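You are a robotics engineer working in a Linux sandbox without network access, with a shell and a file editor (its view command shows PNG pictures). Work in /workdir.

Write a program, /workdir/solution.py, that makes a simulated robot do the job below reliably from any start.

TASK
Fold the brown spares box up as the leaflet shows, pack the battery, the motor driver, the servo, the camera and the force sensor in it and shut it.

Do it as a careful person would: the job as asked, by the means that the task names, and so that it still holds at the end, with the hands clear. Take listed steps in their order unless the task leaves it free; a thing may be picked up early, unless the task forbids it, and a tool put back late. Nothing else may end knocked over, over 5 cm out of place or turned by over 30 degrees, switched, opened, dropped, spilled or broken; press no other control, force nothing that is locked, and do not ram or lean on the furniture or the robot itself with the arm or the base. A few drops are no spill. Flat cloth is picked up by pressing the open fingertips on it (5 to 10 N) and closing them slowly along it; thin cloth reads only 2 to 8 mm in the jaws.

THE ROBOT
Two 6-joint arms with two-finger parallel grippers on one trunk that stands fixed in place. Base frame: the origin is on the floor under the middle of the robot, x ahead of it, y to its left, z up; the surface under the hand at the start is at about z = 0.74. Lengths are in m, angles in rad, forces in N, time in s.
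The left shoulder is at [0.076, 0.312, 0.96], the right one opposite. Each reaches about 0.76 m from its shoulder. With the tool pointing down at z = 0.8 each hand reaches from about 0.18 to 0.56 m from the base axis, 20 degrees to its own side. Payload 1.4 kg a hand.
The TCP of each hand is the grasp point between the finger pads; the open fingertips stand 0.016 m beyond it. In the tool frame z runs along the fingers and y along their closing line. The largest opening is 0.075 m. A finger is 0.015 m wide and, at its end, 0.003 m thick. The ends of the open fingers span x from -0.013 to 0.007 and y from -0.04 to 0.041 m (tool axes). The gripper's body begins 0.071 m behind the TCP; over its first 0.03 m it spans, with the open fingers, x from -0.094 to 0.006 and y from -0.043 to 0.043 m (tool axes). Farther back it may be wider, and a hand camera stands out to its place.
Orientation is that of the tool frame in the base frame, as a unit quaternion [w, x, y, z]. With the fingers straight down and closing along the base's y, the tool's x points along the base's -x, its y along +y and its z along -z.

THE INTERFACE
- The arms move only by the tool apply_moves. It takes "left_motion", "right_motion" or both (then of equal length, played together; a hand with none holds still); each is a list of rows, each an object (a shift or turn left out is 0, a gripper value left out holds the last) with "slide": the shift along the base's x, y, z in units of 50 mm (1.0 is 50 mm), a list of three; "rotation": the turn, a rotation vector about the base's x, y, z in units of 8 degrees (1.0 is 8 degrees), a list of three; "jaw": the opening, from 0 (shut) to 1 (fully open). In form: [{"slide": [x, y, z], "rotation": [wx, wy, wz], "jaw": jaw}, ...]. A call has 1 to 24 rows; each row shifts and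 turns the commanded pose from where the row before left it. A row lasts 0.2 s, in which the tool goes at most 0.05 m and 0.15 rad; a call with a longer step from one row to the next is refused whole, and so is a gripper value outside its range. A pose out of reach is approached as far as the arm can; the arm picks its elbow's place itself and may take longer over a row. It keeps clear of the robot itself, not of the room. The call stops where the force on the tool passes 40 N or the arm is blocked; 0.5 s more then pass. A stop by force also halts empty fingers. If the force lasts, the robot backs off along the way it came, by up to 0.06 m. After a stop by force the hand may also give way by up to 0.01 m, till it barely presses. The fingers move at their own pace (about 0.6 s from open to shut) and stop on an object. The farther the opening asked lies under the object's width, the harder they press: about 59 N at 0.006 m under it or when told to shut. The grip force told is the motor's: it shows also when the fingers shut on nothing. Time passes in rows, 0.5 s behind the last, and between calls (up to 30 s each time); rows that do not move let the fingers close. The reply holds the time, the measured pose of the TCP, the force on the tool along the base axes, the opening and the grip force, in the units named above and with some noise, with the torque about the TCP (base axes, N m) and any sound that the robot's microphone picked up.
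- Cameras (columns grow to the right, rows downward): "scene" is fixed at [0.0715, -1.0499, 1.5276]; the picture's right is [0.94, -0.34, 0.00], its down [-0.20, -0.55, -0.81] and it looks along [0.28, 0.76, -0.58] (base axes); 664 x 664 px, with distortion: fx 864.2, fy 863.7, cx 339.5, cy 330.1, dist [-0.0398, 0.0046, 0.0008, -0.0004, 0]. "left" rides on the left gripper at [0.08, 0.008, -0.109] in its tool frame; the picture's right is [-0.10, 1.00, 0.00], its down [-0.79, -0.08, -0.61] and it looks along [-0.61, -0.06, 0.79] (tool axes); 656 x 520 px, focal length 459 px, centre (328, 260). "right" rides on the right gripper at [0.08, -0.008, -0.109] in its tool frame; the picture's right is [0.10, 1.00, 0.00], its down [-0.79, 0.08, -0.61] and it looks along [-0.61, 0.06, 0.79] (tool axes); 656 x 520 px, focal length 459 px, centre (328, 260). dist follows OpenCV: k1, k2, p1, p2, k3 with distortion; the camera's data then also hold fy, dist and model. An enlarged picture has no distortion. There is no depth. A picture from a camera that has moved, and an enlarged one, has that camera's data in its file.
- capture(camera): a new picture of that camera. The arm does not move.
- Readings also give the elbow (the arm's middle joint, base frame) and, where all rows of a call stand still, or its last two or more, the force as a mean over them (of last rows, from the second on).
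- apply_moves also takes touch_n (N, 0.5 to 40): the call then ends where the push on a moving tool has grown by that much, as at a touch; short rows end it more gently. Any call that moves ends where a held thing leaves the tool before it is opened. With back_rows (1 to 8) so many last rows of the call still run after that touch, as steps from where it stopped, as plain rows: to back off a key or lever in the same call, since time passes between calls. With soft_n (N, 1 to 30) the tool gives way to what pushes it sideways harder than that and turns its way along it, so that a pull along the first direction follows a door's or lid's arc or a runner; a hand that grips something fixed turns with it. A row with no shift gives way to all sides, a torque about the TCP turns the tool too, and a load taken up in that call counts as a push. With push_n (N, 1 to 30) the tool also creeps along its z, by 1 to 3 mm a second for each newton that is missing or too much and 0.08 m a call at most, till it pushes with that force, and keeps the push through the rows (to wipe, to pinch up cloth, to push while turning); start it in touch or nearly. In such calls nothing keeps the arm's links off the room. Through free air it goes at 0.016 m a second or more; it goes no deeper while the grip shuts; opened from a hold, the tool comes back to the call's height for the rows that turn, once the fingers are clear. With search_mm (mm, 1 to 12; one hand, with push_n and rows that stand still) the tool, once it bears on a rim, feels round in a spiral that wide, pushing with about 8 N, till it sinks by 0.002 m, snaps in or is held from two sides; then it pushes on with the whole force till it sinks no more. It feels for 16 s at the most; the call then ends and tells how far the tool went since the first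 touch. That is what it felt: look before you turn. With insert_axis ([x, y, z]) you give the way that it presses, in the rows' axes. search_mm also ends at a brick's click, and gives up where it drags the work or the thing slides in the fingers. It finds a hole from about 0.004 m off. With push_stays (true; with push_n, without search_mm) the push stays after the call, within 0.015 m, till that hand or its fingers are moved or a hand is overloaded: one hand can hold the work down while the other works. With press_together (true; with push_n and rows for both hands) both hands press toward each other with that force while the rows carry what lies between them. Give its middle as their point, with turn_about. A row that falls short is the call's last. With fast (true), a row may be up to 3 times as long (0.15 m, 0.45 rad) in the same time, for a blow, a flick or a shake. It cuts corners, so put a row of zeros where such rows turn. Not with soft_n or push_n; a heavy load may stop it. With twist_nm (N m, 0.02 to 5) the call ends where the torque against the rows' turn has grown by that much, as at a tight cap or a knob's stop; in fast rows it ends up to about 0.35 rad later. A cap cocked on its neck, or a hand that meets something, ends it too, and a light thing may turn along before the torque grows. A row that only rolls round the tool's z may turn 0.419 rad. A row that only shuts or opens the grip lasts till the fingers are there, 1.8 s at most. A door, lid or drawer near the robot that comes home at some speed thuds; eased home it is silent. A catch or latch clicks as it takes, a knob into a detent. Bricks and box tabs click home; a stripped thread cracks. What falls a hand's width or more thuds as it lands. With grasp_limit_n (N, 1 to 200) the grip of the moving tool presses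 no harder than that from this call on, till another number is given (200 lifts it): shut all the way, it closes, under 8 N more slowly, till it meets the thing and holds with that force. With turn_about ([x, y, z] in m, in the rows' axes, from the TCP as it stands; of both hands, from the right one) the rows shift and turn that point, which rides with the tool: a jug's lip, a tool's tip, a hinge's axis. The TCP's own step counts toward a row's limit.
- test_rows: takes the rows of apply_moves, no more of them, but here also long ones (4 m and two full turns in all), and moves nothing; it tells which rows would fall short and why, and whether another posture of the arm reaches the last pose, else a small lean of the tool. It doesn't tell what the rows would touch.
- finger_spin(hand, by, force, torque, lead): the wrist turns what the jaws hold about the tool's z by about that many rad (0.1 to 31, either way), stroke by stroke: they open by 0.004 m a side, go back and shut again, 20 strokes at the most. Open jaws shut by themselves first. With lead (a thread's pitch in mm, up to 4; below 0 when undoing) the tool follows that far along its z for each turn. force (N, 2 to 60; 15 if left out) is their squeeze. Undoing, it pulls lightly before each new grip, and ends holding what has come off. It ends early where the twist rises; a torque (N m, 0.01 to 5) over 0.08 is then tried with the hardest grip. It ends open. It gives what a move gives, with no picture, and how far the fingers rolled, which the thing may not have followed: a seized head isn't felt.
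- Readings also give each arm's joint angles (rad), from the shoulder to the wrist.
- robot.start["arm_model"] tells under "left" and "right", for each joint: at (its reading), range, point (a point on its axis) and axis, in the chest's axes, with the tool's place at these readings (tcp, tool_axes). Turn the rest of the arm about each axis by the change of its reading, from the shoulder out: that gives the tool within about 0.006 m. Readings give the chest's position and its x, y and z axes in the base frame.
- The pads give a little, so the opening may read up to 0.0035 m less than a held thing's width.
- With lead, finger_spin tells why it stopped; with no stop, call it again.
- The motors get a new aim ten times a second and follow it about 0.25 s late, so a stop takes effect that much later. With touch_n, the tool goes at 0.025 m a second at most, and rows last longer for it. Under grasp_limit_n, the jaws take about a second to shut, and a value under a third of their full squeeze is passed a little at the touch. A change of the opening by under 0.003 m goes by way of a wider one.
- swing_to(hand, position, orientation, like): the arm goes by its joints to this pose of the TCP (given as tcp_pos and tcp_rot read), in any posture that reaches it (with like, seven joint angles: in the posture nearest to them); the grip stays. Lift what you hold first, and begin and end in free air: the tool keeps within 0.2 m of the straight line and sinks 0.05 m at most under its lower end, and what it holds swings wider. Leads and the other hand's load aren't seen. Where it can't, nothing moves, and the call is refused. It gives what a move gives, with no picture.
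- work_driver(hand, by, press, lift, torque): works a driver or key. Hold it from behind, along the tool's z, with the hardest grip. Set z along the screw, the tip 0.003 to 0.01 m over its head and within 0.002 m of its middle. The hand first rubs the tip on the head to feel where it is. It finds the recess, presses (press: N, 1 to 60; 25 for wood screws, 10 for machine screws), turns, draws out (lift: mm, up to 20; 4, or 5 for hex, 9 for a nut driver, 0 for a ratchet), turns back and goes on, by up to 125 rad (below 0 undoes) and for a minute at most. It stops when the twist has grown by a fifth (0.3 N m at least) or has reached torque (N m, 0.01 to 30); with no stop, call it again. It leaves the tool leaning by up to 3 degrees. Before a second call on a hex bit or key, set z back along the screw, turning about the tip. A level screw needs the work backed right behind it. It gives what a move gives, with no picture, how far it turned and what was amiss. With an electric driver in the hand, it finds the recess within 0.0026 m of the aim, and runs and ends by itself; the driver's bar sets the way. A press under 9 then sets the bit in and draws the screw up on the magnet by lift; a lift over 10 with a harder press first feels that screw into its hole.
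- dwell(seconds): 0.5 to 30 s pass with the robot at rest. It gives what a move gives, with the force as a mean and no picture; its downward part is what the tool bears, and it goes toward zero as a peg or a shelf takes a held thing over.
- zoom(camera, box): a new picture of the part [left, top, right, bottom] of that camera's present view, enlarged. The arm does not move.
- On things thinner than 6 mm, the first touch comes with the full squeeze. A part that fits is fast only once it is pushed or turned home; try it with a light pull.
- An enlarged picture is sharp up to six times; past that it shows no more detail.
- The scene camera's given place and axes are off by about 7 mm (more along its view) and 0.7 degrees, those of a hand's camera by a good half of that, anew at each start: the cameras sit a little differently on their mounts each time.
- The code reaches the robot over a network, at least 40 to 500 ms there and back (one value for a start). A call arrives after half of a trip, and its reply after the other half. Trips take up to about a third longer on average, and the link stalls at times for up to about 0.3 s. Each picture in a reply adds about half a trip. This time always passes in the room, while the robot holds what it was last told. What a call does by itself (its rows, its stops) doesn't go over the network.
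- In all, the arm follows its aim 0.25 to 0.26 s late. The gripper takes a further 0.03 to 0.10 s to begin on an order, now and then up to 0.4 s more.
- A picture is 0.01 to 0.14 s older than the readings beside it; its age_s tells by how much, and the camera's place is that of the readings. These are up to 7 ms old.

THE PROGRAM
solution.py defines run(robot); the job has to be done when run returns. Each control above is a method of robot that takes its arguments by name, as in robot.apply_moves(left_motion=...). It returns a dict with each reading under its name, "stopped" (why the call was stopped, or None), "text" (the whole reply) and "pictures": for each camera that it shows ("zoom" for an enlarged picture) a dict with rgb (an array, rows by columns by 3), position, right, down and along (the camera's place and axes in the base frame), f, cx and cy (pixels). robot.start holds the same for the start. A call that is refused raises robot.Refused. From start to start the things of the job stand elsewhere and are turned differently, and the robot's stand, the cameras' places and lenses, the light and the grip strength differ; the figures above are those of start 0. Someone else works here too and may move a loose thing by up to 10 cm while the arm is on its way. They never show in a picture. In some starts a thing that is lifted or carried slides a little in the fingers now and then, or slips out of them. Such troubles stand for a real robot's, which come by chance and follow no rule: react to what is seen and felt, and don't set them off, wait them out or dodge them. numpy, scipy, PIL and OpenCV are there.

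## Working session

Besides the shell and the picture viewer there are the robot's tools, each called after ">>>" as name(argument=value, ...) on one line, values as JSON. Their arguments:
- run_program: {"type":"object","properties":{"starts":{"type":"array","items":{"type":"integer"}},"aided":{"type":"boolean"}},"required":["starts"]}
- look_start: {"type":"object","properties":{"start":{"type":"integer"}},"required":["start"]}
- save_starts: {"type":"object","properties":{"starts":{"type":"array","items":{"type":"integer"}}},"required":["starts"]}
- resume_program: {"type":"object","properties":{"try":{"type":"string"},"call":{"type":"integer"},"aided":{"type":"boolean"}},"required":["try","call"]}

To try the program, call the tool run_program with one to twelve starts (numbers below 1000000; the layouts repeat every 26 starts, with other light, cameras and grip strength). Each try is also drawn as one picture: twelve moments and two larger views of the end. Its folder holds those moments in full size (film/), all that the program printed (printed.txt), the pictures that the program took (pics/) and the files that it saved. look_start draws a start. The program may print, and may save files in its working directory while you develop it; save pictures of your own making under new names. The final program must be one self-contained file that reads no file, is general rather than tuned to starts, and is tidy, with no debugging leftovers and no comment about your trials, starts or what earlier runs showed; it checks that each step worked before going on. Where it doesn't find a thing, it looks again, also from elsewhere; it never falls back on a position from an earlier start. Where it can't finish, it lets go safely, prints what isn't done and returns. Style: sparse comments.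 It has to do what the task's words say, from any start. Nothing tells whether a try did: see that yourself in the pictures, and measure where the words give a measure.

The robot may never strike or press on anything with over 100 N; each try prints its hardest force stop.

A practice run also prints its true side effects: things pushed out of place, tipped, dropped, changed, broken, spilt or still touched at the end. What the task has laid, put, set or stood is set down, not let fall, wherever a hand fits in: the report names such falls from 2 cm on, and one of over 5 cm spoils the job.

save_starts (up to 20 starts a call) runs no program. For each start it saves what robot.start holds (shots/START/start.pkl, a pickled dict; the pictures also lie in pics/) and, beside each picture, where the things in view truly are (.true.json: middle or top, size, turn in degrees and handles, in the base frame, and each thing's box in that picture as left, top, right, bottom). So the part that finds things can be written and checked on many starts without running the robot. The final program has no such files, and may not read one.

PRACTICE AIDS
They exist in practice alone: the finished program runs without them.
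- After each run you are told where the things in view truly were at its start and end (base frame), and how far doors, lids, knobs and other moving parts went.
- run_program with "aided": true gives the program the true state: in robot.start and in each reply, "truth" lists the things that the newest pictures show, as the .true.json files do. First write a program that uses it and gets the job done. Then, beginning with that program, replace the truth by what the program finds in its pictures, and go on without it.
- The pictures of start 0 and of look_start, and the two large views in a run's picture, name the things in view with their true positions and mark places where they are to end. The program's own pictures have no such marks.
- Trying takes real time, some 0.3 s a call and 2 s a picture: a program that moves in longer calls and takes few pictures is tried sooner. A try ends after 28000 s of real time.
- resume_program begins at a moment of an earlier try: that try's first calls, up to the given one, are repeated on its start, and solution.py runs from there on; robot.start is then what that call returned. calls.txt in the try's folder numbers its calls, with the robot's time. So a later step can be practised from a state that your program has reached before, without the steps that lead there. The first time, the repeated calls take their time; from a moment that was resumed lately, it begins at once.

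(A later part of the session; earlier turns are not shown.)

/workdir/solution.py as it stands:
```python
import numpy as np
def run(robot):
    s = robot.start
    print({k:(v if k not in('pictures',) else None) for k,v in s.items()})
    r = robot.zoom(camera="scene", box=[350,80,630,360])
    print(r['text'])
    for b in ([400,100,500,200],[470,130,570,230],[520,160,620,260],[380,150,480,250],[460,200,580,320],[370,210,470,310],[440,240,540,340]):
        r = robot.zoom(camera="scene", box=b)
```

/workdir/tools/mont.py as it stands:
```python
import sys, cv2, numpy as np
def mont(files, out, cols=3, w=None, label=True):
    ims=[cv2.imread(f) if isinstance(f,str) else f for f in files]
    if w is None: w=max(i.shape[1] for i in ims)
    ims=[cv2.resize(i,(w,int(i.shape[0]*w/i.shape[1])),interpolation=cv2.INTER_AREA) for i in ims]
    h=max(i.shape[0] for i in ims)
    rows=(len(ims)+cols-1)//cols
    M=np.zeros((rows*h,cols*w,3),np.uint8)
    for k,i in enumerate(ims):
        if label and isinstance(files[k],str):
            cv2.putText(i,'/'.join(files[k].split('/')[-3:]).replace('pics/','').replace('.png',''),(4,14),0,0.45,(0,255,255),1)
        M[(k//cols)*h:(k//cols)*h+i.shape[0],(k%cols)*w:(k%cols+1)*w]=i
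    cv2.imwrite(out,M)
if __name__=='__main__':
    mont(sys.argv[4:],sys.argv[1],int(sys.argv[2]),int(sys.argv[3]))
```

View /workdir/v/a.png

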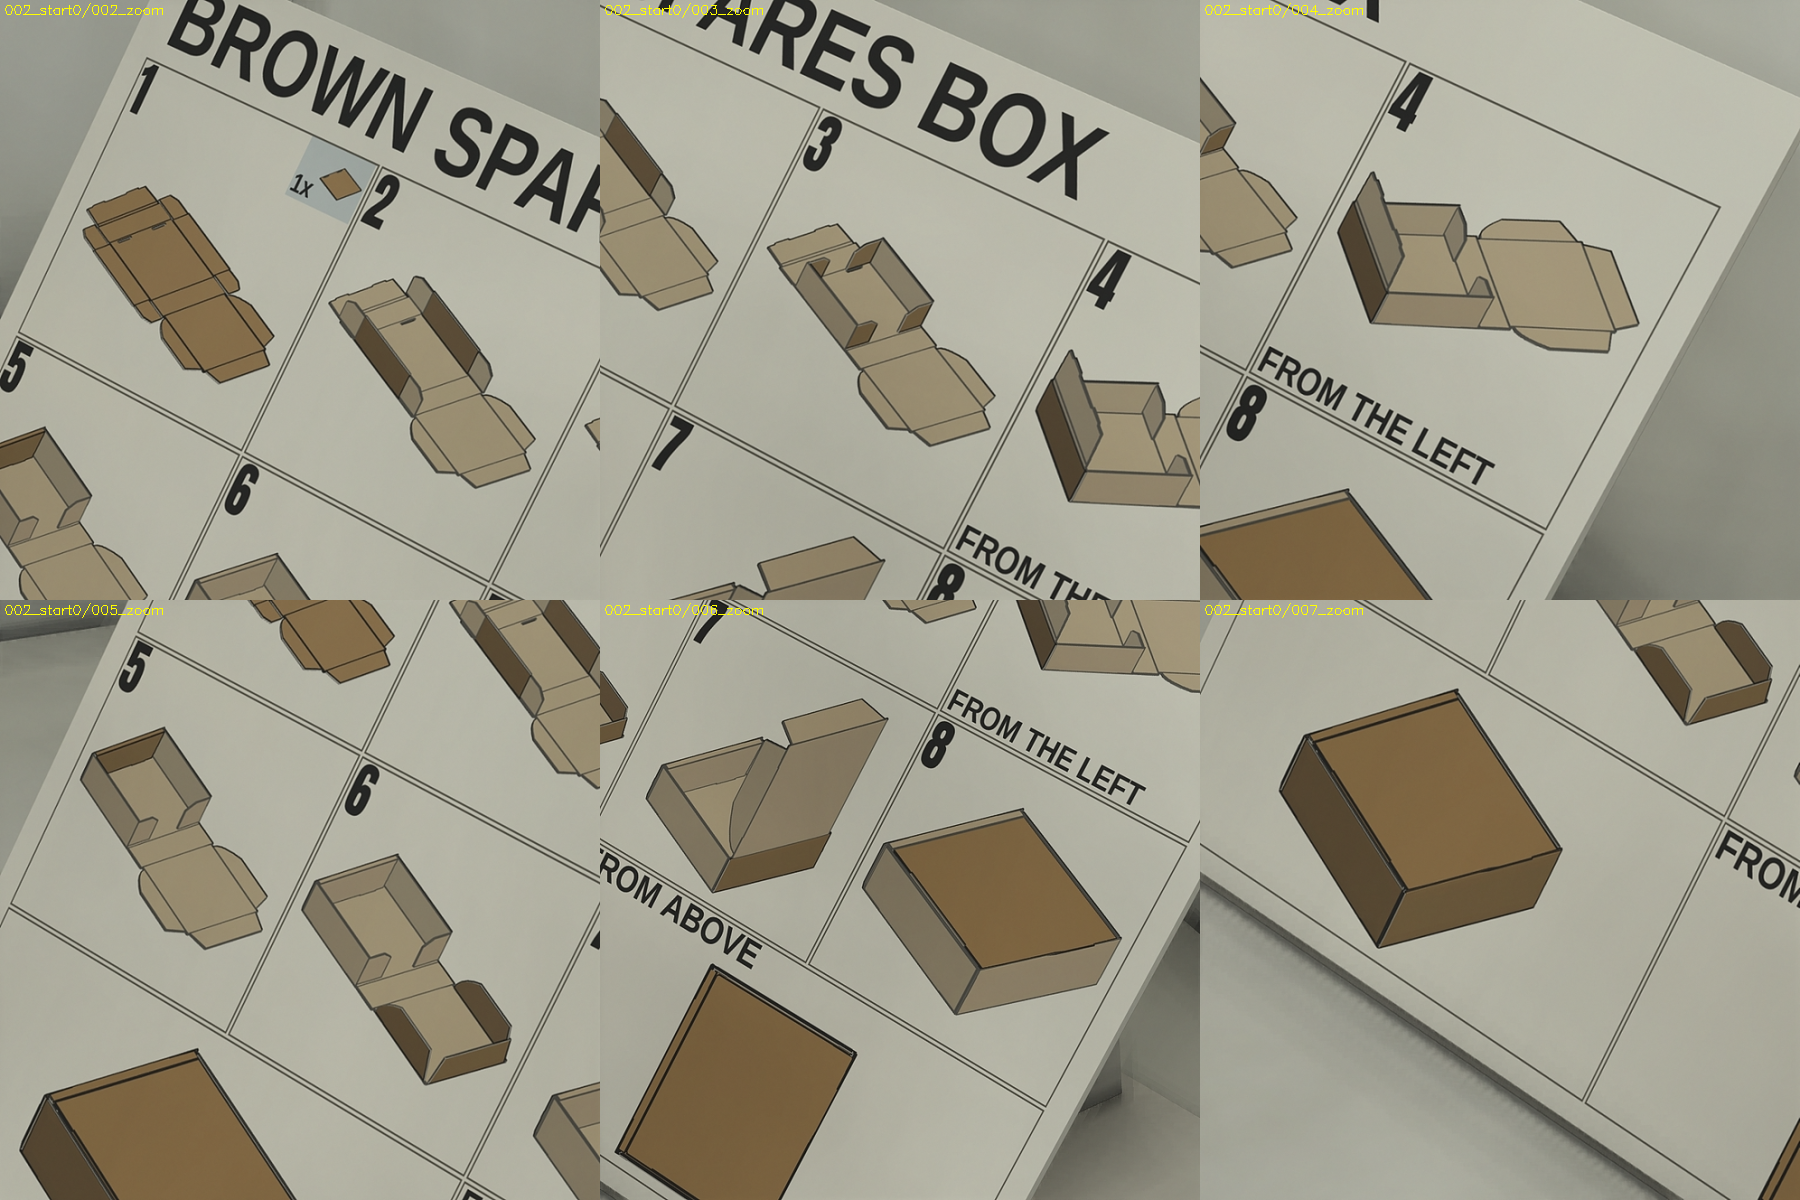

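View /workdir/v/b.png

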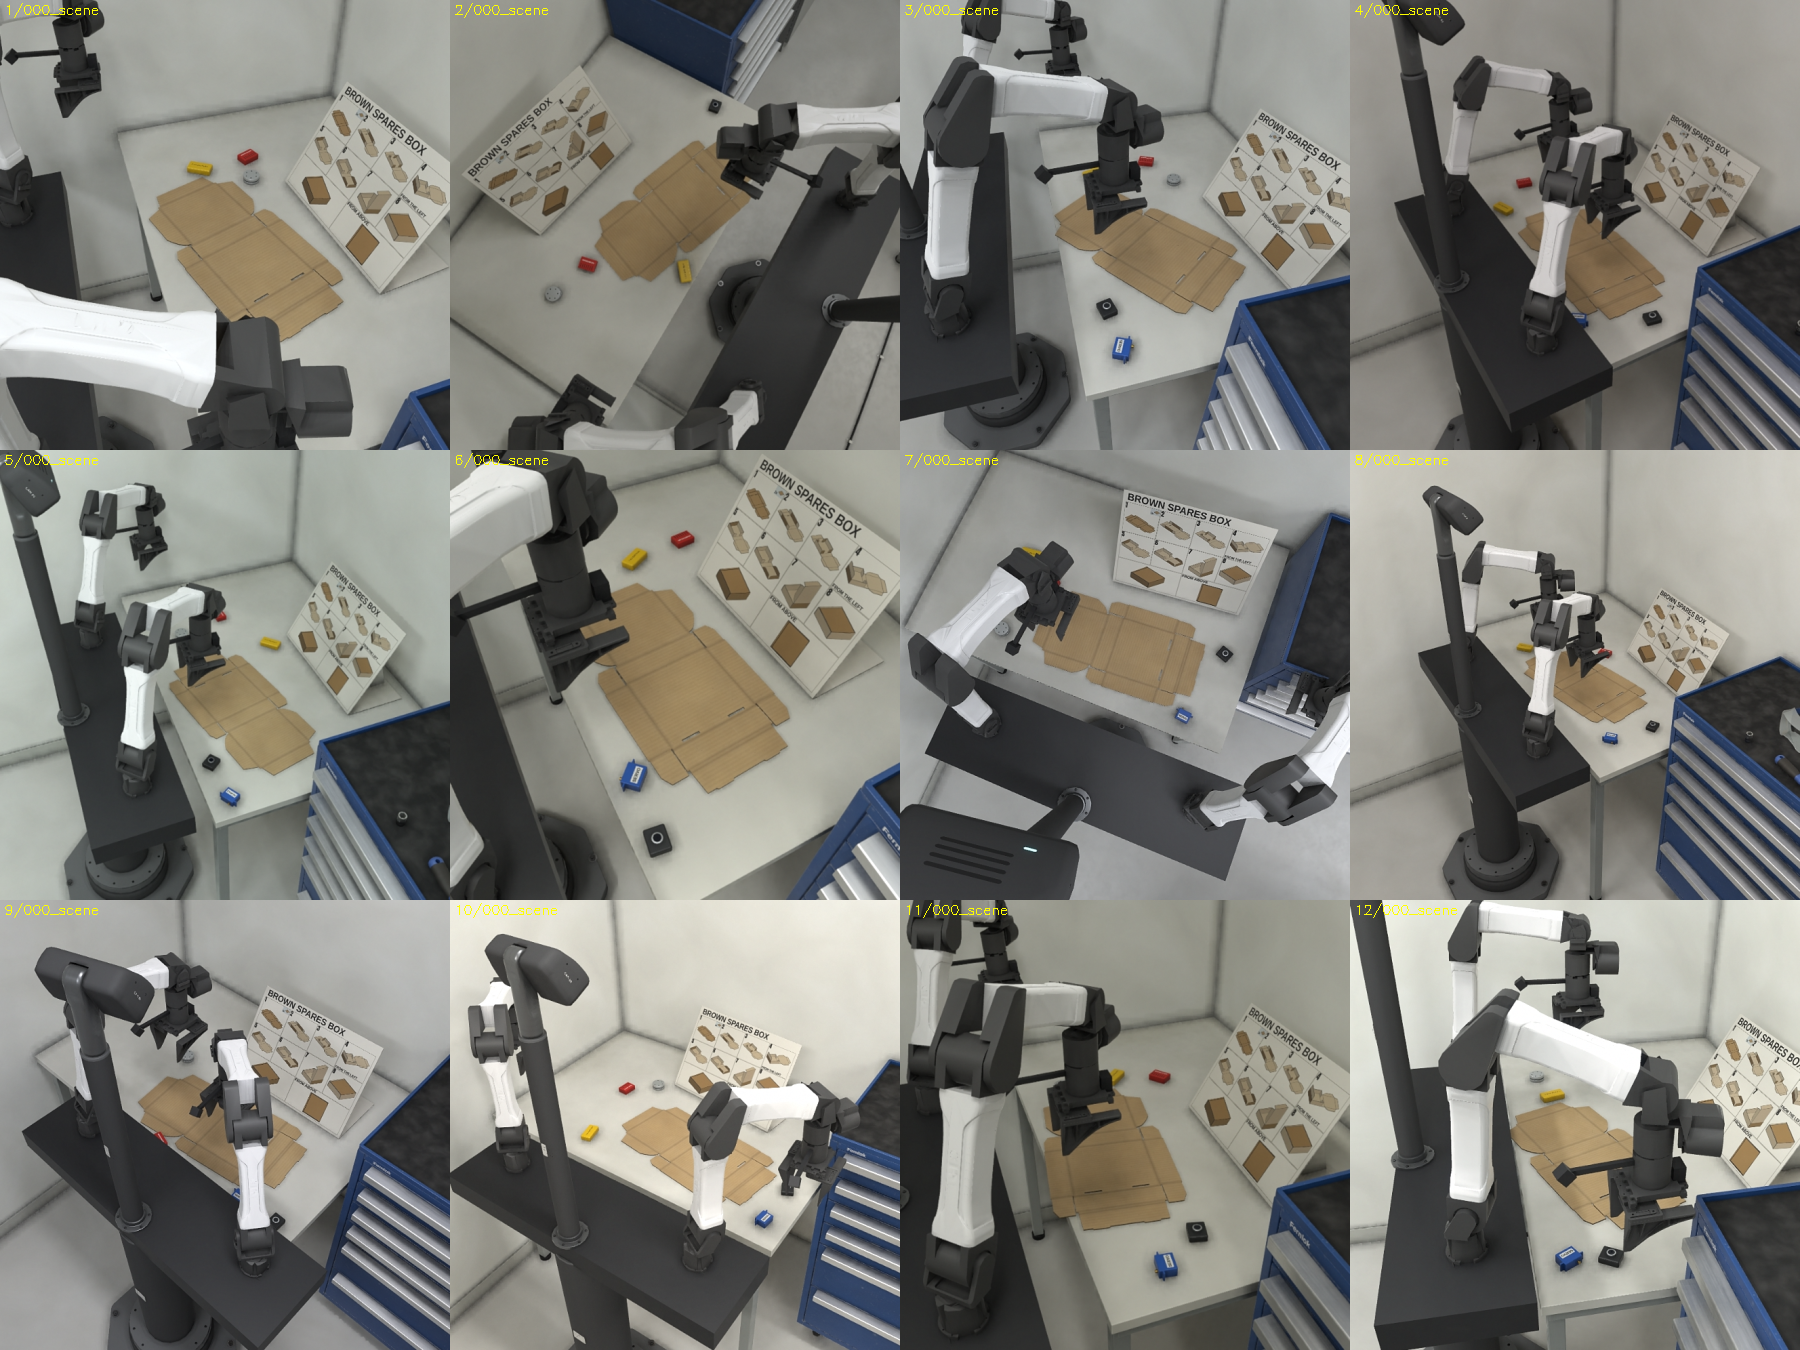

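```bash
cd /workdir; cat > tools/lay.py <<'EOF'
import json,glob,pickle,sys
import numpy as np
allp={}
for s in sorted(int(d.split('/')[1]) for d in glob.glob('shots/*')):
    T={}
    for f in glob.glob(f'shots/{s}/pics/*.true.json'):
        for t in json.load(open(f))['things']: T[t['name']]=t
    st=pickle.load(open(f'shots/{s}/start.pkl','rb'))
    b=T['brown spares box']
    print(s,'box',b['centre'],b['yaw'],b['size'],'|',' '.join(f"{n[:3]}{T[n]['centre'][:2]}" for n in ['battery','motor driver','force sensor','servo','camera'] if n in T))
    print('    L',st['left_tcp_pos'],'R',st['right_tcp_pos'],'cam',st['pictures']['scene']['position'], [n for n in T if not n.startswith('brown') and n not in ['battery','motor driver','force sensor','servo','camera']])
    a=np.radians(b['yaw']);R=np.array([[np.cos(a),np.sin(a),0],[-np.sin(a),np.cos(a),0],[0,0,1]])
    for n,t in T.items():
        if 'pivot' in t:
            allp.setdefault(n,[]).append(np.r_[R@(np.array(t['centre'])-b['centre']),R@(np.array(t['pivot'])-b['centre']),R@t['axis'],R@(np.array(t.get('handles',[b['centre']])[0])-b['centre']),t['shut_open']])
np.set_printoptions(precision=4,suppress=True,linewidth=200)
for n,v in allp.items(): print(n[17:],len(v),np.mean(v,0))
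EOF
python3 tools/lay.py; python3 -c "import numpy,scipy,cv2,sys;print(sys.version,numpy.__version__,scipy.__version__,cv2.__version__)"; python3 -c "import matplotlib"; python3 -c "import mujoco; print(mujoco.__version__)"; which gcc g++ cc
```

```text
0 box [0.412, -0.065, 0.741] 19.0 [0.183, 0.173, 0.003] | bat[0.443, 0.382] mot[0.536, 0.402] for[0.426, 0.291] ser[0.472, -0.353] cam[0.286, -0.376]
    L [0.2497, 0.4807, 0.9521] R [0.3138, -0.1141, 0.9524] cam [ 0.0715 -1.0499  1.5276] []
1 box [0.545, 0.104, 0.741] 17.0 [0.183, 0.173, 0.003] | bat[0.515, 0.478] mot[0.658, 0.487] for[0.635, 0.397] ser[0.411, -0.229] cam[0.488, -0.173]
    L [0.2051, 0.5166, 0.9903] R [0.2988, -0.3957, 0.9727] cam [ 0.2549 -0.6005  1.5965] []
2 box [0.471, -0.113, 0.741] -18.0 [0.183, 0.173, 0.003] | bat[0.364, 0.109] mot[0.625, 0.243] for[0.663, 0.369] ser[0.374, -0.364] cam[0.563, -0.426]
    L [0.3457, 0.5022, 0.9524] R [0.2997, -0.1464, 1.0163] cam [0.3087 0.2221 1.8441] []
3 box [0.538, -0.122, 0.741] 37.0 [0.183, 0.173, 0.003] | bat[0.425, 0.28] mot[0.615, 0.308] for[0.669, 0.179] ser[0.366, -0.368] cam[0.355, -0.26]
    L [0.3389, 0.5088, 0.9522] R [0.3536, -0.1762, 0.952] cam [ 0.274  -0.7801  1.4622] []
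4 box [0.374, -0.024, 0.741] 1.0 [0.183, 0.173, 0.003] | bat[0.25, 0.385] mot[0.376, 0.496] for[0.597, 0.242] ser[0.215, -0.185] cam[0.387, -0.269]
    L [0.3678, 0.2575, 0.9519] R [0.3241, -0.0815, 0.952] cam [-0.2887 -1.1277  1.8377] []
5 box [0.417, 0.04, 0.741] -167.0 [0.183, 0.173, 0.003] | bat[0.638, 0.213] mot[0.53, 0.43] for[0.37, 0.374] ser[0.284, -0.336] cam[0.278, -0.207]
    L [0.2848, 0.5704, 0.9535] R [0.2696, -0.0499, 0.9528] cam [-0.0332 -1.211   2.0099] []
6 box [0.493, -0.056, 0.741] 5.0 [0.183, 0.173, 0.003] | bat[0.562, 0.362] mot[0.703, 0.38] for[0.356, 0.337] ser[0.323, -0.168] cam[0.313, -0.285]
    L [0.2992, 0.5587, 0.9527] R [0.2543, -0.0999, 1.0126] cam [ 0.2079 -0.5433  1.4991] []
7 box [0.429, -0.003, 0.741] 4.0 [0.183, 0.173, 0.003] | bat[0.605, 0.455] mot[0.534, 0.351] for[0.336, 0.433] ser[0.293, -0.195] cam[0.519, -0.249]
    L [0.3315, 0.214, 0.9952] R [0.3741, -0.4519, 0.9499] cam [ 0.159  -0.0816  1.8906] ['top tool chest drawer']
8 box [0.458, 0.011, 0.741] 12.0 [0.183, 0.173, 0.003] | bat[0.361, 0.413] mot[0.624, 0.203] for[0.483, 0.374] ser[0.35, -0.261] cam[0.512, -0.279]
    L [0.3021, 0.1412, 0.9975] R [0.3193, -0.0967, 0.9522] cam [-0.4991 -1.5026  2.0545] []
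9 box [0.382, 0.043, 0.741] 6.0 [0.183, 0.173, 0.003] | mot[0.209, 0.203] for[0.52, 0.401] ser[0.228, -0.105] cam[0.234, -0.226]
    L [0.3135, 0.241, 1.0131] R [0.2732, -0.004, 0.9523] cam [-0.4389 -0.6805  2.1048] []
10 box [0.488, -0.067, 0.741] -10.0 [0.183, 0.173, 0.003] | bat[0.377, 0.331] mot[0.647, 0.394] for[0.727, 0.311] ser[0.356, -0.32] cam[0.499, -0.322]
    L [0.2491, 0.4767, 1.0213] R [0.2709, -0.4456, 0.9855] cam [-0.6766 -0.7843  1.9368] []
11 box [0.404, 0.109, 0.741] -8.0 [0.183, 0.173, 0.003] | bat[0.535, 0.482] mot[0.654, 0.443] for[0.388, 0.479] ser[0.401, -0.208] cam[0.492, -0.148]
    L [0.2315, 0.6101, 0.9526] R [0.2716, -0.0387, 0.9516] cam [ 0.1014 -0.8793  1.5343] []
12 box [0.377, 0.036, 0.741] 21.0 [0.183, 0.173, 0.003] | bat[0.303, 0.406] mot[0.572, 0.326] for[0.274, 0.534] ser[0.243, -0.243] cam[0.323, -0.25]
    L [0.3064, 0.248, 1.0096] R [0.3014, -0.3878, 0.9497] cam [ 0.1227 -1.05    1.5578] ['socket']
left side 9 [-0.1158  0.0001  0.     -0.0916  0.      0.      0.0009  1.0006  0.      0.      0.      0.     90.      0.    ]
left front ear 10 [-0.1157 -0.1125  0.     -0.1162 -0.0832  0.     -1.0005 -0.0009  0.     -0.1057 -0.1353  0.     90.      0.    ]
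left back ear 9 [-0.1156  0.1102  0.     -0.1164  0.0832  0.      1.0002 -0.002   0.     -0.1058  0.1308  0.     90.      0.    ]
front wall 10 [ 0.     -0.1105  0.     -0.     -0.0866  0.     -1.0012  0.      0.      0.      0.      0.     90.      0.    ]
back wall 9 [-0.      0.1109  0.      0.0001  0.0866  0.      1.0007 -0.0026  0.      0.      0.      0.     90.      0.    ]
wall top 10 [ 0.0001 -0.1381  0.      0.0001 -0.1345  0.     -1.0012  0.      0.      0.      0.      0.     90.      0.    ]
inner wall 10 [ 0.0001 -0.165   0.      0.0001 -0.1414  0.     -1.0012  0.      0.     -0.     -0.1805  0.     90.      0.    ]
right side 4 [ 0.1155 -0.0002  0.      0.0914 -0.0003  0.     -0.0037 -1.0015  0.      0.      0.      0.     90.      0.    ]
left lid wing 9 [-0.1058  0.2194  0.     -0.0874  0.2164  0.     -0.0006  0.9999  0.     -0.1194  0.2305  0.     90.      0.    ]
lid flap 7 [-0.0008  0.3175  0.     -0.0009  0.2977  0.      0.9992  0.0017  0.     -0.0008  0.3299  0.     90.      0.    ]
lid 8 [-0.0005  0.2165  0.     -0.0004  0.1344  0.      0.9998  0.0017  0.      0.      0.      0.     90.      0.    ]
right front ear 3 [ 0.1153 -0.1126  0.      0.1157 -0.0835  0.     -1.0012  0.0027  0.      0.1112 -0.1352  0.     90.      0.    ]
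right lid wing 4 [ 0.1057  0.2192  0.      0.0868  0.2162  0.     -0.0002 -1.0009  0.      0.1186  0.2303  0.     90.      0.    ]
right back ear 3 [ 0.1159  0.1096  0.      0.1163  0.0826  0.      1.0011 -0.0044  0.      0.1116  0.1302  0.     90.      0.    ]
3.13.15 (main, Aug  5 2026, 12:25:43) [GCC 15.3.0] 2.3.5 1.16.1 4.12.0
3.10.0Traceback (most recent call last):
  File "<string>", line 1, in <module>
    import matplotlib
ModuleNotFoundError: No module named 'matplotlib'
which: no gcc in (/usr/local/sbin:/usr/local/bin:/usr/sbin:/usr/bin:/sbin:/bin)
which: no g++ in (/usr/local/sbin:/usr/local/bin:/usr/sbin:/usr/bin:/sbin:/bin)
which: no cc in (/usr/local/sbin:/usr/local/bin:/usr/sbin:/usr/bin:/sbin:/bin)
```

```bash
cd /workdir; mkdir -p src exp; cat > exp/base0.py <<'EOF'
import numpy as np, time, pickle, cv2
from scipy.spatial.transform import Rotation as Rot
np.set_printoptions(precision=4,suppress=True,linewidth=200)
DOWN=np.diag([-1.,1,-1])
def rot(ax,deg): return Rot.from_euler(ax,deg,degrees=True).as_matrix()
def q2R(q): return Rot.from_quat([q[1],q[2],q[3],q[0]]).as_matrix()
def rv(R): return Rot.from_matrix(R).as_rotvec()
class Rb:
    def __init__(s,robot):
        s.r=robot; s.last=robot.start
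        s.cmd={h:s.pose(h) for h in('left','right')}
    def pose(s,h): return np.array(s.last[h+'_tcp_pos']),q2R(s.last[h+'_tcp_rot'])
    def go(s,left=None,right=None,jl=None,jr=None,step=0.04,rstep=0.14,hold=0,**kw):
        tg={h:t for h,t in(('left',left),('right',right)) if t is not None}
        n=1
        for h,(p,R) in tg.items():
            n=max(n,int(np.ceil(np.linalg.norm(np.array(p)-s.cmd[h][0])/step)),int(np.ceil(np.linalg.norm(rv(R@s.cmd[h][1].T))/rstep)))
        rows={}
        for h,(p,R) in tg.items():
            r={'slide':list((np.array(p)-s.cmd[h][0])/n/0.05),'rotation':list(rv(R@s.cmd[h][1].T)/n/np.radians(8))}
            j=jl if h=='left' else jr
            if j is not None: r['jaw']=j
            rows[h]=[r]*n+[{}]*hold
            s.cmd[h]=(np.array(p,float),R)
        n+=hold
        for i in range(0,n,24):
            t0=time.time()
            s.last=s.r.apply_moves(**{h+'_motion':rows[h][i:i+24] for h in rows},**kw)
            if s.last['stopped']: print('STOP',s.last['stopped']); break
        for h in tg: s.show(h)
        return s.last
    def show(s,h):
        p,R=s.pose(h)
        print(f"t{s.last['t']:.1f}",h,'cmd',s.cmd[h][0],'err mm',np.round((p-s.cmd[h][0])*1e3,1),'deg',np.round(np.degrees(rv(R@s.cmd[h][1].T)),1),'F',s.last[h+'_ft_force'],'w',s.last[h+'_grip_width'])
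    def truth(s,r=None):
        r=r or s.last
        o=[]
        for t in r.get('truth',[]):
            if 'now' in t:
                if abs(t['now'])>0.4:o.append(f"{t['name'][17:]}={t['now']}")
            elif t['name']=='brown spares box': o.append(f"box {t['centre']} {t['yaw']} tilt {t['tilt']}")
        print('   TRUTH',len(r.get('truth',[])),'; '.join(o))
EOF
cat > exp/e1.py <<'EOF'
def run(robot):
    b=Rb(robot)
    t0=time.time()
    r=b.go(left=([0.33,0.16,0.98],DOWN),right=([0.33,-0.2,0.98],DOWN))
    print(time.time()-t0); print(r['text']); print(list(r.keys()), list(r['pictures'].keys())); b.truth()
    for i in range(3):
        b.go(left=b.cmd['left'],right=b.cmd['right'])
    print(time.time()-t0)
    # left camera looks at the right gripper
    RL=rot('x',-50)@rot('z',-90)@DOWN
    RL=rot('z',-90)@rot('y',-20)@DOWN
    b.go(left=([0.33,0.03,0.98],RL),right=([0.33,-0.13,0.9],DOWN))
    robot.capture(camera='left')
    robot.capture(camera='scene')
    b.go(right=([0.33,-0.13,0.9],DOWN),jr=0,hold=3)
    robot.capture(camera='left'); robot.capture(camera='right')
    b.go(right=([0.33,-0.15,0.9],rot('z',90)@DOWN),jr=0,hold=3)
    robot.capture(camera='left')
    b.go(right=([0.33,-0.15,0.9],rot('z',90)@DOWN),jr=1,hold=3)
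    r=robot.capture(camera='left')
    print(r['text'], r['pictures']['left'].keys())
    print(time.time()-t0)
    r=robot.test_rows(right_motion=[{'slide':[8,0,0]}])
    print(r)
EOF
cat exp/base0.py exp/e1.py > solution.py
```

```text
(no output)
```

>>> run_program(starts=[7], aided=true)

```text
start 7: the program ran to its end; ended at 14 s after 15 calls; force stops 0; side effects: none; picture: runs/003_start7/film.png
truly, at the start (base frame, m): brown spares box middle [0.429, -0.003, 0.741], turned 4.0 degrees; battery middle [0.605, 0.455, 0.749], turned 95.0 degrees; brown spares box inside top [0.428, -0.001, 0.743], turned 4.0 degrees; motor driver middle [0.534, 0.351, 0.749], turned -92.0 degrees; servo middle [0.293, -0.195, 0.75], turned -96.0 degrees; camera middle [0.519, -0.249, 0.75], turned -110.0 degrees; force sensor middle [0.336, 0.433, 0.749], turned -4.0 degrees; brown spares box left lid wing middle [0.309, 0.209, 0.741], turned to 0.0 degrees (shut 90.0, open 0.0); brown spares box lid middle [0.415, 0.213, 0.741], turned to 0.0 degrees (shut 90.0, open 0.0); brown spares box left back ear middle [0.306, 0.099, 0.741], turned to 0.0 degrees (shut 90.0, open 0.0); brown spares box lid flap middle [0.408, 0.313, 0.741], turned to 0.0 degrees (shut 90.0, open 0.0); brown spares box back wall middle [0.421, 0.107, 0.741], turned to -0.0 degrees (shut 90.0, open 0.0); brown spares box right lid wing middle [0.52, 0.223, 0.741], turned to 0.0 degrees (shut 90.0, open 0.0); brown spares box left side middle [0.313, -0.011, 0.741], turned to 0.0 degrees (shut 90.0, open 0.0); brown spares box right back ear middle [0.537, 0.114, 0.741], turned to 0.0 degrees (shut 90.0, open 0.0); top tool chest drawer middle [0.611, -0.7, 0.872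], slid to 0.0 (shut 0.0, open 0.375)
truly, at the end (base frame, m): brown spares box middle [0.429, -0.003, 0.741], turned 4.0 degrees; battery middle [0.605, 0.455, 0.749], turned 95.0 degrees; brown spares box inside top [0.428, -0.001, 0.743], turned 4.0 degrees; motor driver middle [0.534, 0.351, 0.749], turned -92.0 degrees; servo middle [0.293, -0.195, 0.75], turned -96.0 degrees; camera middle [0.519, -0.249, 0.75], turned -110.0 degrees; force sensor middle [0.336, 0.433, 0.749], turned -4.0 degrees; brown spares box left front ear middle [0.321, -0.123, 0.741], turned to -0.0 degrees (shut 90.0, open 0.0); brown spares box wall top middle [0.437, -0.141, 0.741], turned to -0.0 degrees (shut 90.0, open 0.0); brown spares box front wall middle [0.436, -0.114, 0.741], turned to -0.0 degrees (shut 90.0, open 0.0); brown spares box inner wall middle [0.439, -0.168, 0.741], turned to 0.0 degrees (shut 90.0, open 0.0); brown spares box left side middle [0.313, -0.011, 0.741], turned to 0.0 degrees (shut 90.0, open 0.0); brown spares box left back ear middle [0.306, 0.099, 0.741], turned to 0.0 degrees (shut 90.0, open 0.0); brown spares box back wall middle [0.421, 0.107, 0.741], turned to -0.0 degrees (shut 90.0, open 0.0); brown spares box right front ear middle [0.551, -0.108, 0.741], turned to -0.0 degrees (shut 90.0, open 0.0); brown spares box left lid wing middle [0.309, 0.209, 0.741], turned to 0.0 degrees (shut 90.0, open 0.0)
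truly, parts that move: brown spares box left lid wing turns from 90 (shut) to 0 (open) degrees: 0 at the start, 0 to 0 on the way, 0 at the end; brown spares box lid turns from 90 (shut) to 0 (open) degrees: 0 at the start, 0 to 0 on the way, 0 at the end; brown spares box left back ear turns from 90 (shut) to 0 (open) degrees: 0 at the start, 0 to 0 on the way, 0 at the end; brown spares box lid flap turns from 90 (shut) to 0 (open) degrees: 0 at the start, 0 to 0 on the way, 0 at the end; brown spares box back wall turns from 90 (shut) to 0 (open) degrees: -0 at the start, -0 to -0 on the way, -0 at the end; brown spares box right lid wing turns from 90 (shut) to 0 (open) degrees: 0 at the start, 0 to 0 on the way, 0 at the end; brown spares box left side turns from 90 (shut) to 0 (open) degrees: 0 at the start, 0 to 0 on the way, 0 at the end; brown spares box right back ear turns from 90 (shut) to 0 (open) degrees: 0 at the start, 0 to 0 on the way, 0 at the end
 'yaw': 4.0}, {'name': 'motor driver', 'centre': [0.534, 0.351, 0.749], 'size': [0.05, 0.036, 0.018], 'yaw': -92.0, 'tilt': 0, 'foot_top_z': [0.74, 0.758]}, {'name': 'servo', 'centre': [0.293, -0.195, 0.75], 'size': [0.054, 0.039, 0.02], 'yaw': -96.0, 'tilt': 0, 'foot_top_z': [0.74, 0.76]}, {'name': 'camera', 'centre': [0.519, -0.249, 0.75], 'size': [0.042, 0.036, 0.02], 'yaw': -110.0, 'tilt': 0, 'foot_top_z': [0.74, 0.76]}, {'name': 'force sensor', 'centre': [0.336, 0.433, 0.749], 'size': [0.044, 0.044, 0.019], 'yaw': -4.0, 'tilt': 0, 'foot_top_z': [0.74, 0.759]}, {'name': 'brown spares box left front ear', 'centre': [0.321, -0.123, 0.741], 'handles': [[0.332, -0.145, 0.741]], 'moves': 'turns', 'axis': [-1.0, -0.06, 0.0], 'pivot': [0.318, -0.094, 0.741], 'now': -0.0, 'shut_open': [90.0, 0.0]}, {'name': 'brown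 spares box wall top', 'centre': [0.437, -0.141, 0.741], 'moves': 'turns', 'axis': [-1.0, -0.06, 0.0], 'pivot': [0.437, -0.137, 0.741], 'now': -0.0, 'shut_open': [90.0, 0.0]}, {'name': 'brown spares box front wall', 'centre': [0.436, -0.114, 0.741], 'moves': 'turns', 'axis': [-1.0, -0.06, 0.0], 'pivot': [0.434, -0.09, 0.741], 'now': -0.0, 'shut_open': [90.0, 0.0]}, {'name': 'brown spares box inner wall', 'centre': [0.439, -0.168, 0.741], 'handles': [[0.44, -0.183, 0.741]], 'moves': 'turns', 'axis': [-1.0, -0.06, 0.0], 'pivot': [0.438, -0.144, 0.741], 'now': 0.0, 'shut_open': [90.0, 0.0]}, {'name': 'brown spares box left side', 'centre': [0.313, -0.011, 0.741], 'moves': 'turns', 'axis': [-0.06, 1.0, 0.0], 'pivot': [0.337, -0.009, 0.741], 'now': 0.0, 'shut_open': [90.0, 0.0]}, {'name': 'brown spares box left back ear', 'centre': [0.306, 0.099, 0.741], 'handles': [[0.314, 0.12, 0.741]], 'moves': 'turns', 'axis': [1.0, 0.06, 0.0], 'pivot': [0.307, 0.072, 0.741], 'now': 0.0, 'shut_open': [90.0, 0.0]}, {'name': 'brown spares box back wall', 'centre': [0.421, 0.107, 0.741], 'moves': 'turns', 'axis': [1.0, 0.06, 0.0], 'pivot': [0.423, 0.083, 0.741], 'now': -0.0, 'shut_open': [90.0, 0.0]}, {'name': 'brown spares box right front ear', 'centre': [0.551, -0.108, 0.741], 'handles': [[0.548, -0.131, 0.741]], 'moves': 'turns', 'axis': [-1.0, -0.06, 0.0], 'pivot': [0.55, -0.079, 0.741], 'now': -0.0, 'shut_open': [90.0, 0.0]}, {'name': 'brown spares box left lid wing', 'centre': [0.309, 0.209, 0.741], 'handles': [[0.295, 0.219, 0.741]], 'moves': 'turns', 'axis': [-0.06, 1.0, 0.0], 'pivot': [0.328, 0.207, 0.741], 'now': 0.0, 'shut_open': [90.0, 0.0]}], 'pictures': {}}
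```

```bash
cd /workdir; cut -c1-330 runs/003_start7/printed.txt | grep -v -E "^(left_|right_|chest)"; ls runs/003_start7/pics/*.png; python3 tools/mont.py v/a.png 3 656 $(ls runs/003_start7/pics/*.png | tail -n +4)
```

```text
t2.0 left cmd [0.33 0.16 0.98] err mm [-3.1  1.7  0.4] deg [-0.3  0.5 -0.3] F [-4.2, 2.1, -1.5] w 0.0752
t2.0 right cmd [ 0.33 -0.2   0.98] err mm [ 0.6 -0.4  0.9] deg [ 0.3 -0.2  0.2] F [-3.7, -1.4, -2.1] w 0.0749
2.5164918899536133
t: 2.0
left joints allow a turn about the tool's z of: [2.618, -1.571]
right joints allow a turn about the tool's z of: [1.745, -2.443]
['stopped', 'text', 't', 'left_tcp_pos', 'left_tcp_rot', 'left_ft_force', 'left_torque', 'left_grip_width', 'left_grasp_force', 'left_joint angles', 'left_elbow', 'right_tcp_pos', 'right_tcp_rot', 'right_ft_force', 'right_torque', 'right_grip_width', 'right_grasp_force', 'right_joint angles', 'right_elbow', "left joints allow a 
   TRUTH 16 box [0.429, -0.003, 0.741] 4.0 tilt 0
t2.8 left cmd [0.33 0.16 0.98] err mm [-3.1  1.6  0.5] deg [-0.3  0.5 -0.3] F [-2.9, 1.9, -1.1] w 0.0752
t2.8 right cmd [ 0.33 -0.2   0.98] err mm [0.4 0.4 1.1] deg [ 0.3 -0.2  0.2] F [0.9, -0.3, -0.7] w 0.0749
t3.5 left cmd [0.33 0.16 0.98] err mm [-3.1  1.6  0.5] deg [-0.3  0.5 -0.3] F [-3.4, 1.9, -1.1] w 0.0752
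t3.5 right cmd [ 0.33 -0.2   0.98] err mm [0.4 0.4 1.1] deg [ 0.3 -0.2  0.2] F [-0.9, -0.6, -0.2] w 0.0749
t4.3 left cmd [0.33 0.16 0.98] err mm [-3.1  1.6  0.5] deg [-0.3  0.5 -0.3] F [-3.0, 0.0, -1.2] w 0.0752
t4.3 right cmd [ 0.33 -0.2   0.98] err mm [0.4 0.4 1.1] deg [ 0.3 -0.2  0.2] F [-0.5, -0.2, -0.1] w 0.0749
5.408685684204102
t7.3 left cmd [0.33 0.03 0.98] err mm [0.4 3.  0. ] deg [0.3 0.1 0.6] F [-3.5, 3.0, -1.5] w 0.0752
t7.3 right cmd [ 0.33 -0.13  0.9 ] err mm [0.1 0.2 3.3] deg [0.2 0.2 0.1] F [-1.2, -1.4, 1.5] w 0.0749
t9.5 right cmd [ 0.33 -0.13  0.9 ] err mm [1.5 0.3 2.3] deg [0.  0.1 0. ] F [-1.9, -2.3, 0.8] w 0.0
t12.1 right cmd [ 0.33 -0.15  0.9 ] err mm [-0.7  5.2  0.1] deg [  0.1   0.1 -26.1] F [3.0, 2.1, 0.4] w 0.0
t14.2 right cmd [ 0.33 -0.15  0.9 ] err mm [0.1 5.5 0.2] deg [  0.1   0.1 -26.1] F [-1.1, -0.9, -0.5] w 0.0753
taken dict_keys(['position', 'right', 'down', 'along', 'f', 'cx', 'cy', 'age_s', 'rgb'])
21.651749849319458
{'stopped': None, 'text': 'right hand would fall short: row 1 (row 1: joint 4 at its end (1 is at the shoulder); short by 0.231 m and 0.0 rad; no clear posture reaches the last pose from here)', 'right hand would fall short': 'row 1 (row 1: joint 4 at its end (1 is at the shoulder); short by 0.231 m and 0.0 rad; no clear posture
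runs/003_start7/pics/000_left.png
runs/003_start7/pics/000_right.png
runs/003_start7/pics/000_scene.png
runs/003_start7/pics/007_left.png
runs/003_start7/pics/008_scene.png
runs/003_start7/pics/010_left.png
runs/003_start7/pics/011_right.png
runs/003_start7/pics/013_left.png
runs/003_start7/pics/016_left.png
```

View /workdir/v/a.png

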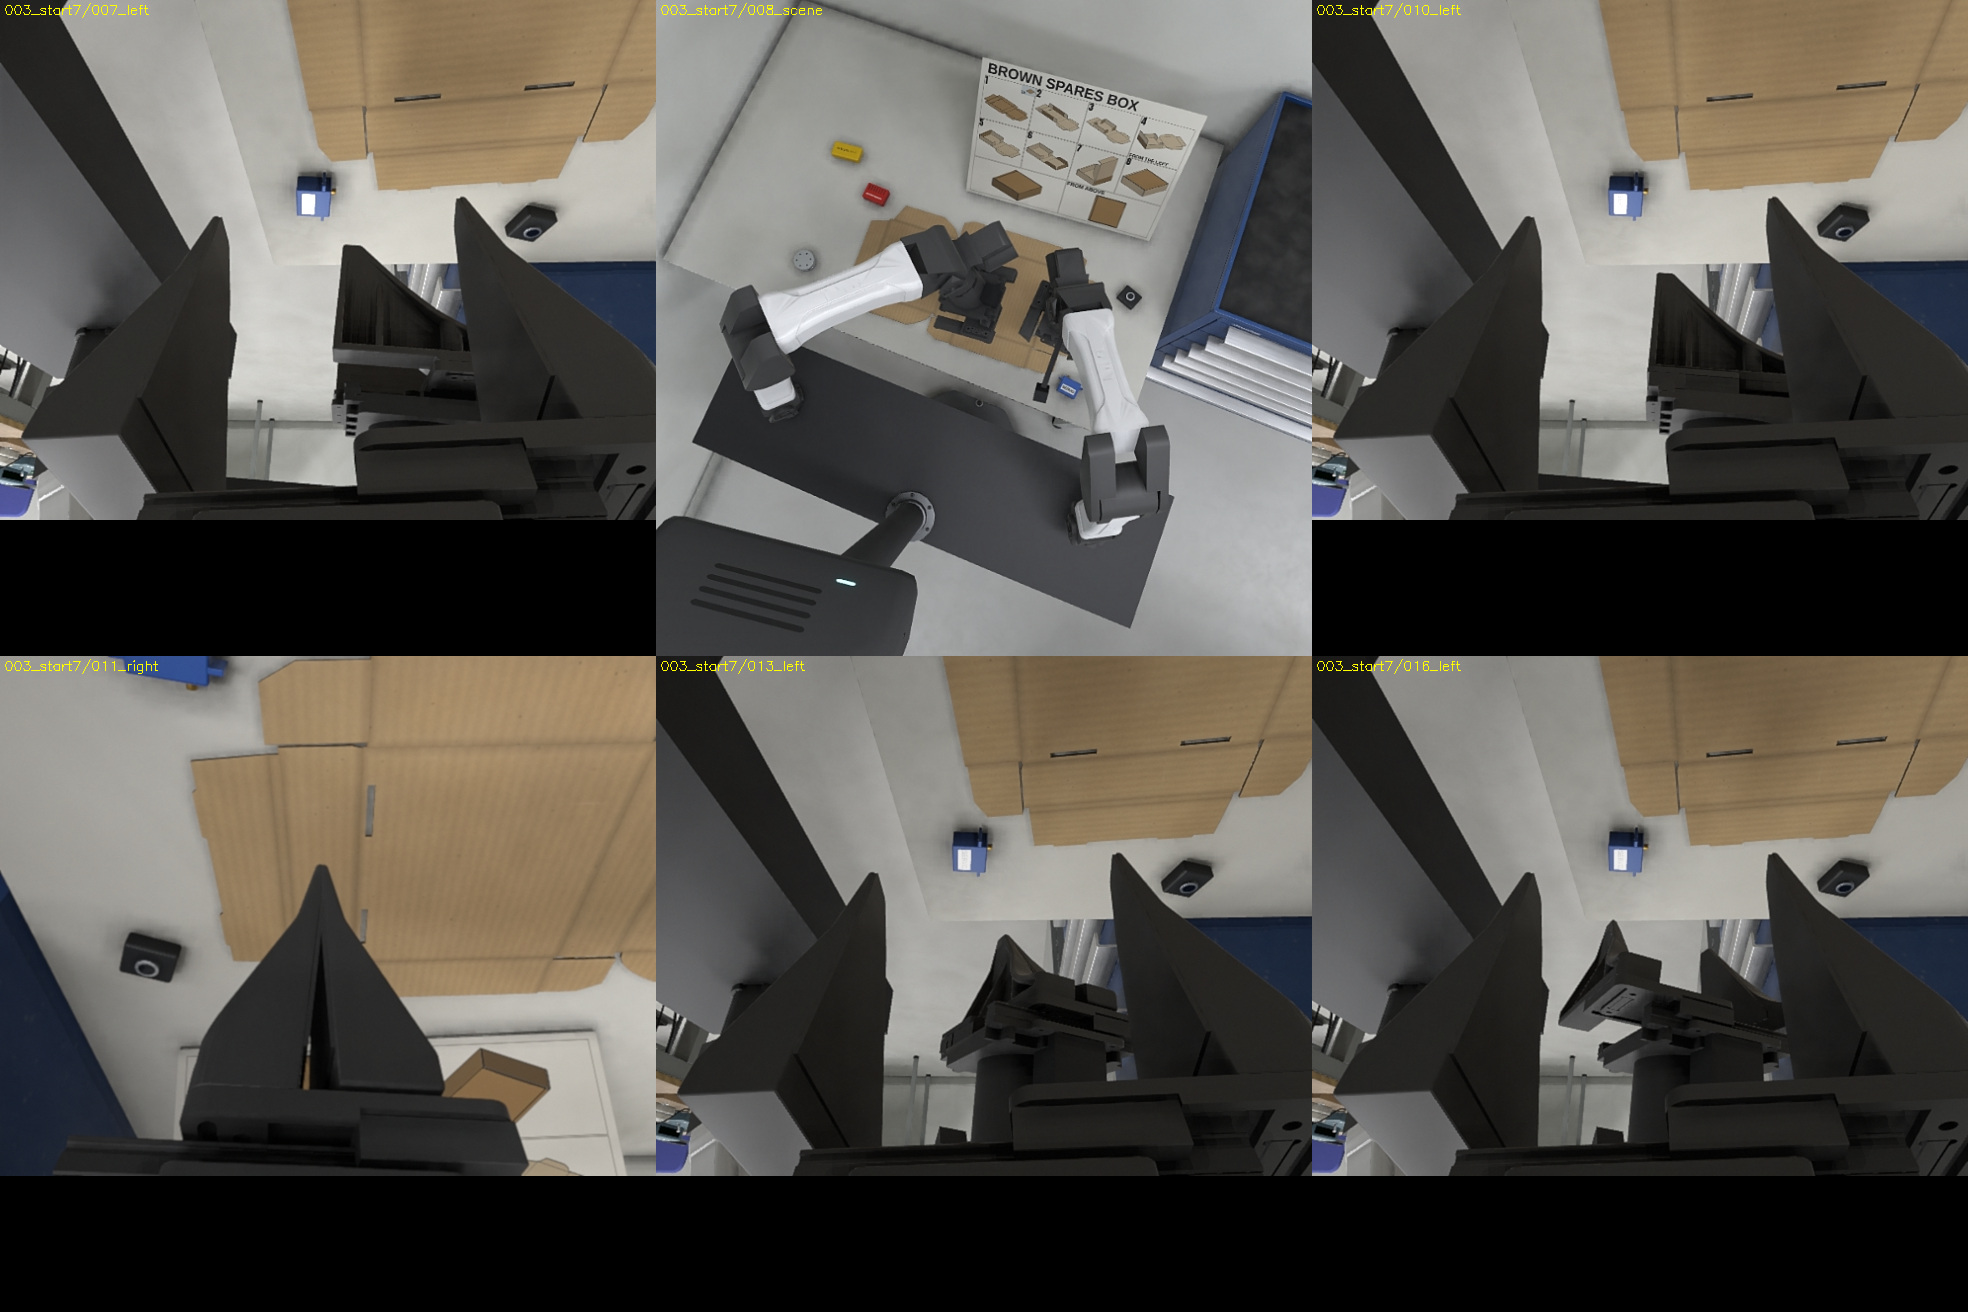

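```bash
cd /workdir; cat > exp/rec.py <<'EOF'
import pickle as _pk, builtins as _bi, traceback as _tb
_LOG=open('log.txt','w')
def print(*a,**k):
    _bi.print(*a,**k,file=_LOG); _LOG.flush()
class Rec:
    def __init__(s,robot):
        s._r=robot; s.start=robot.start; s.Refused=robot.Refused; s.log=[]; s.n=0; s._add('start',{},robot.start)
    def _add(s,name,kw,r):
        d={k:v for k,v in r.items() if k!='pictures'}
        d['pictures']={c:{k:v for k,v in p.items() if k!='rgb'} for c,p in r.get('pictures',{}).items()}
        s.log.append((name,kw,d)); s.reply=r
    def __getattr__(s,name):
        f=getattr(s._r,name)
        def g(**kw):
            r=f(**kw); s.n+=1; s._add(name,kw,r); return r
        return g
_run=run
def run(robot):
    R=Rec(robot)
    try: _run(R)
    except Exception:
        print(_tb.format_exc()); _bi.print(_tb.format_exc()[-600:])
    finally: _pk.dump(R.log,open('log.pkl','wb'))
EOF
cat > exp/e2.py <<'EOF'
def run(robot):
    b=Rb(robot)
    b.go(left=([0.25,0.55,0.98],DOWN),right=([0.25,-0.48,1.0],DOWN))
    robot.capture(camera='scene')
    robot.zoom(camera='scene',box=[180,160,470,450])
    robot.zoom(camera='scene',box=[185,190,345,350])
    robot.zoom(camera='scene',box=[275,220,455,400])
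    rng=np.random.default_rng(0)
    for h,sg in (('right',-1),('left',1)):
        for (x,y,z,yaw,tx,ty) in [(0.40,0.06,0.95,0,0,0),(0.33,0.03,0.9,0,0,0),(0.45,0.06,0.85,0,0,0),(0.45,0.08,0.78,0,0,0),(0.33,0.08,0.78,0,0,0),(0.33,0.05,0.8,0,0,-25),
              (0.42,0.05,0.9,45,0,0),(0.42,0.0,0.92,90,0,0),(0.32,0.05,0.8,90,0,0),(0.32,0.05,0.8,90,0,-35),(0.5,0.06,0.8,90,0,0),(0.42,0.07,0.8,90,25,0),(0.42,0.1,0.8,0,30,0),(0.42,0.1,0.8,0,-20,0),(0.42,0.1,0.85,-45,0,0),(0.40,0.06,0.95,0,0,0)]:
            R=rot('x',-sg*tx)@rot('y',ty)@rot('z',-sg*yaw)@DOWN
            r=b.go(**{h:([x,sg*y+(0.02 if sg>0 else 0),z],R)})
            ex=[l for l in r['text'].split('\n') if not l.startswith(('left_','right_','chest','t:','left joints','right joints'))]
            if ex: print(ex)
            robot.capture(camera=h)
        b.go(**{h:([0.25,sg*0.5,1.0],DOWN)})
    # gripper shape
    FW=rot('y',-90)@DOWN
    b.go(right=([0.4,-0.2,1.05],rot('y',-45)@DOWN))
    for roll in (0,90):
      for j in (1,0):
        r=b.go(right=([0.45,-0.05,1.15],rot('z',35)@rot('y',-15)@rot('x',roll)@FW),jr=j,hold=4)
        p=robot.start['pictures']['scene']; P,Rr=b.pose('right'); X=P-0.09*Rr[:,2]-0.02*Rr[:,0]-p['position']
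        u=p['cx']+p['f']*X@p['right']/(X@p['along']); v=p['cy']+p['f']*X@p['down']/(X@p['along'])
        robot.zoom(camera='scene',box=[int(u-125),int(v-125),int(u+125),int(v+125)])
EOF
cat exp/base0.py exp/e2.py exp/rec.py > solution.py
```

```text
(no output)
```

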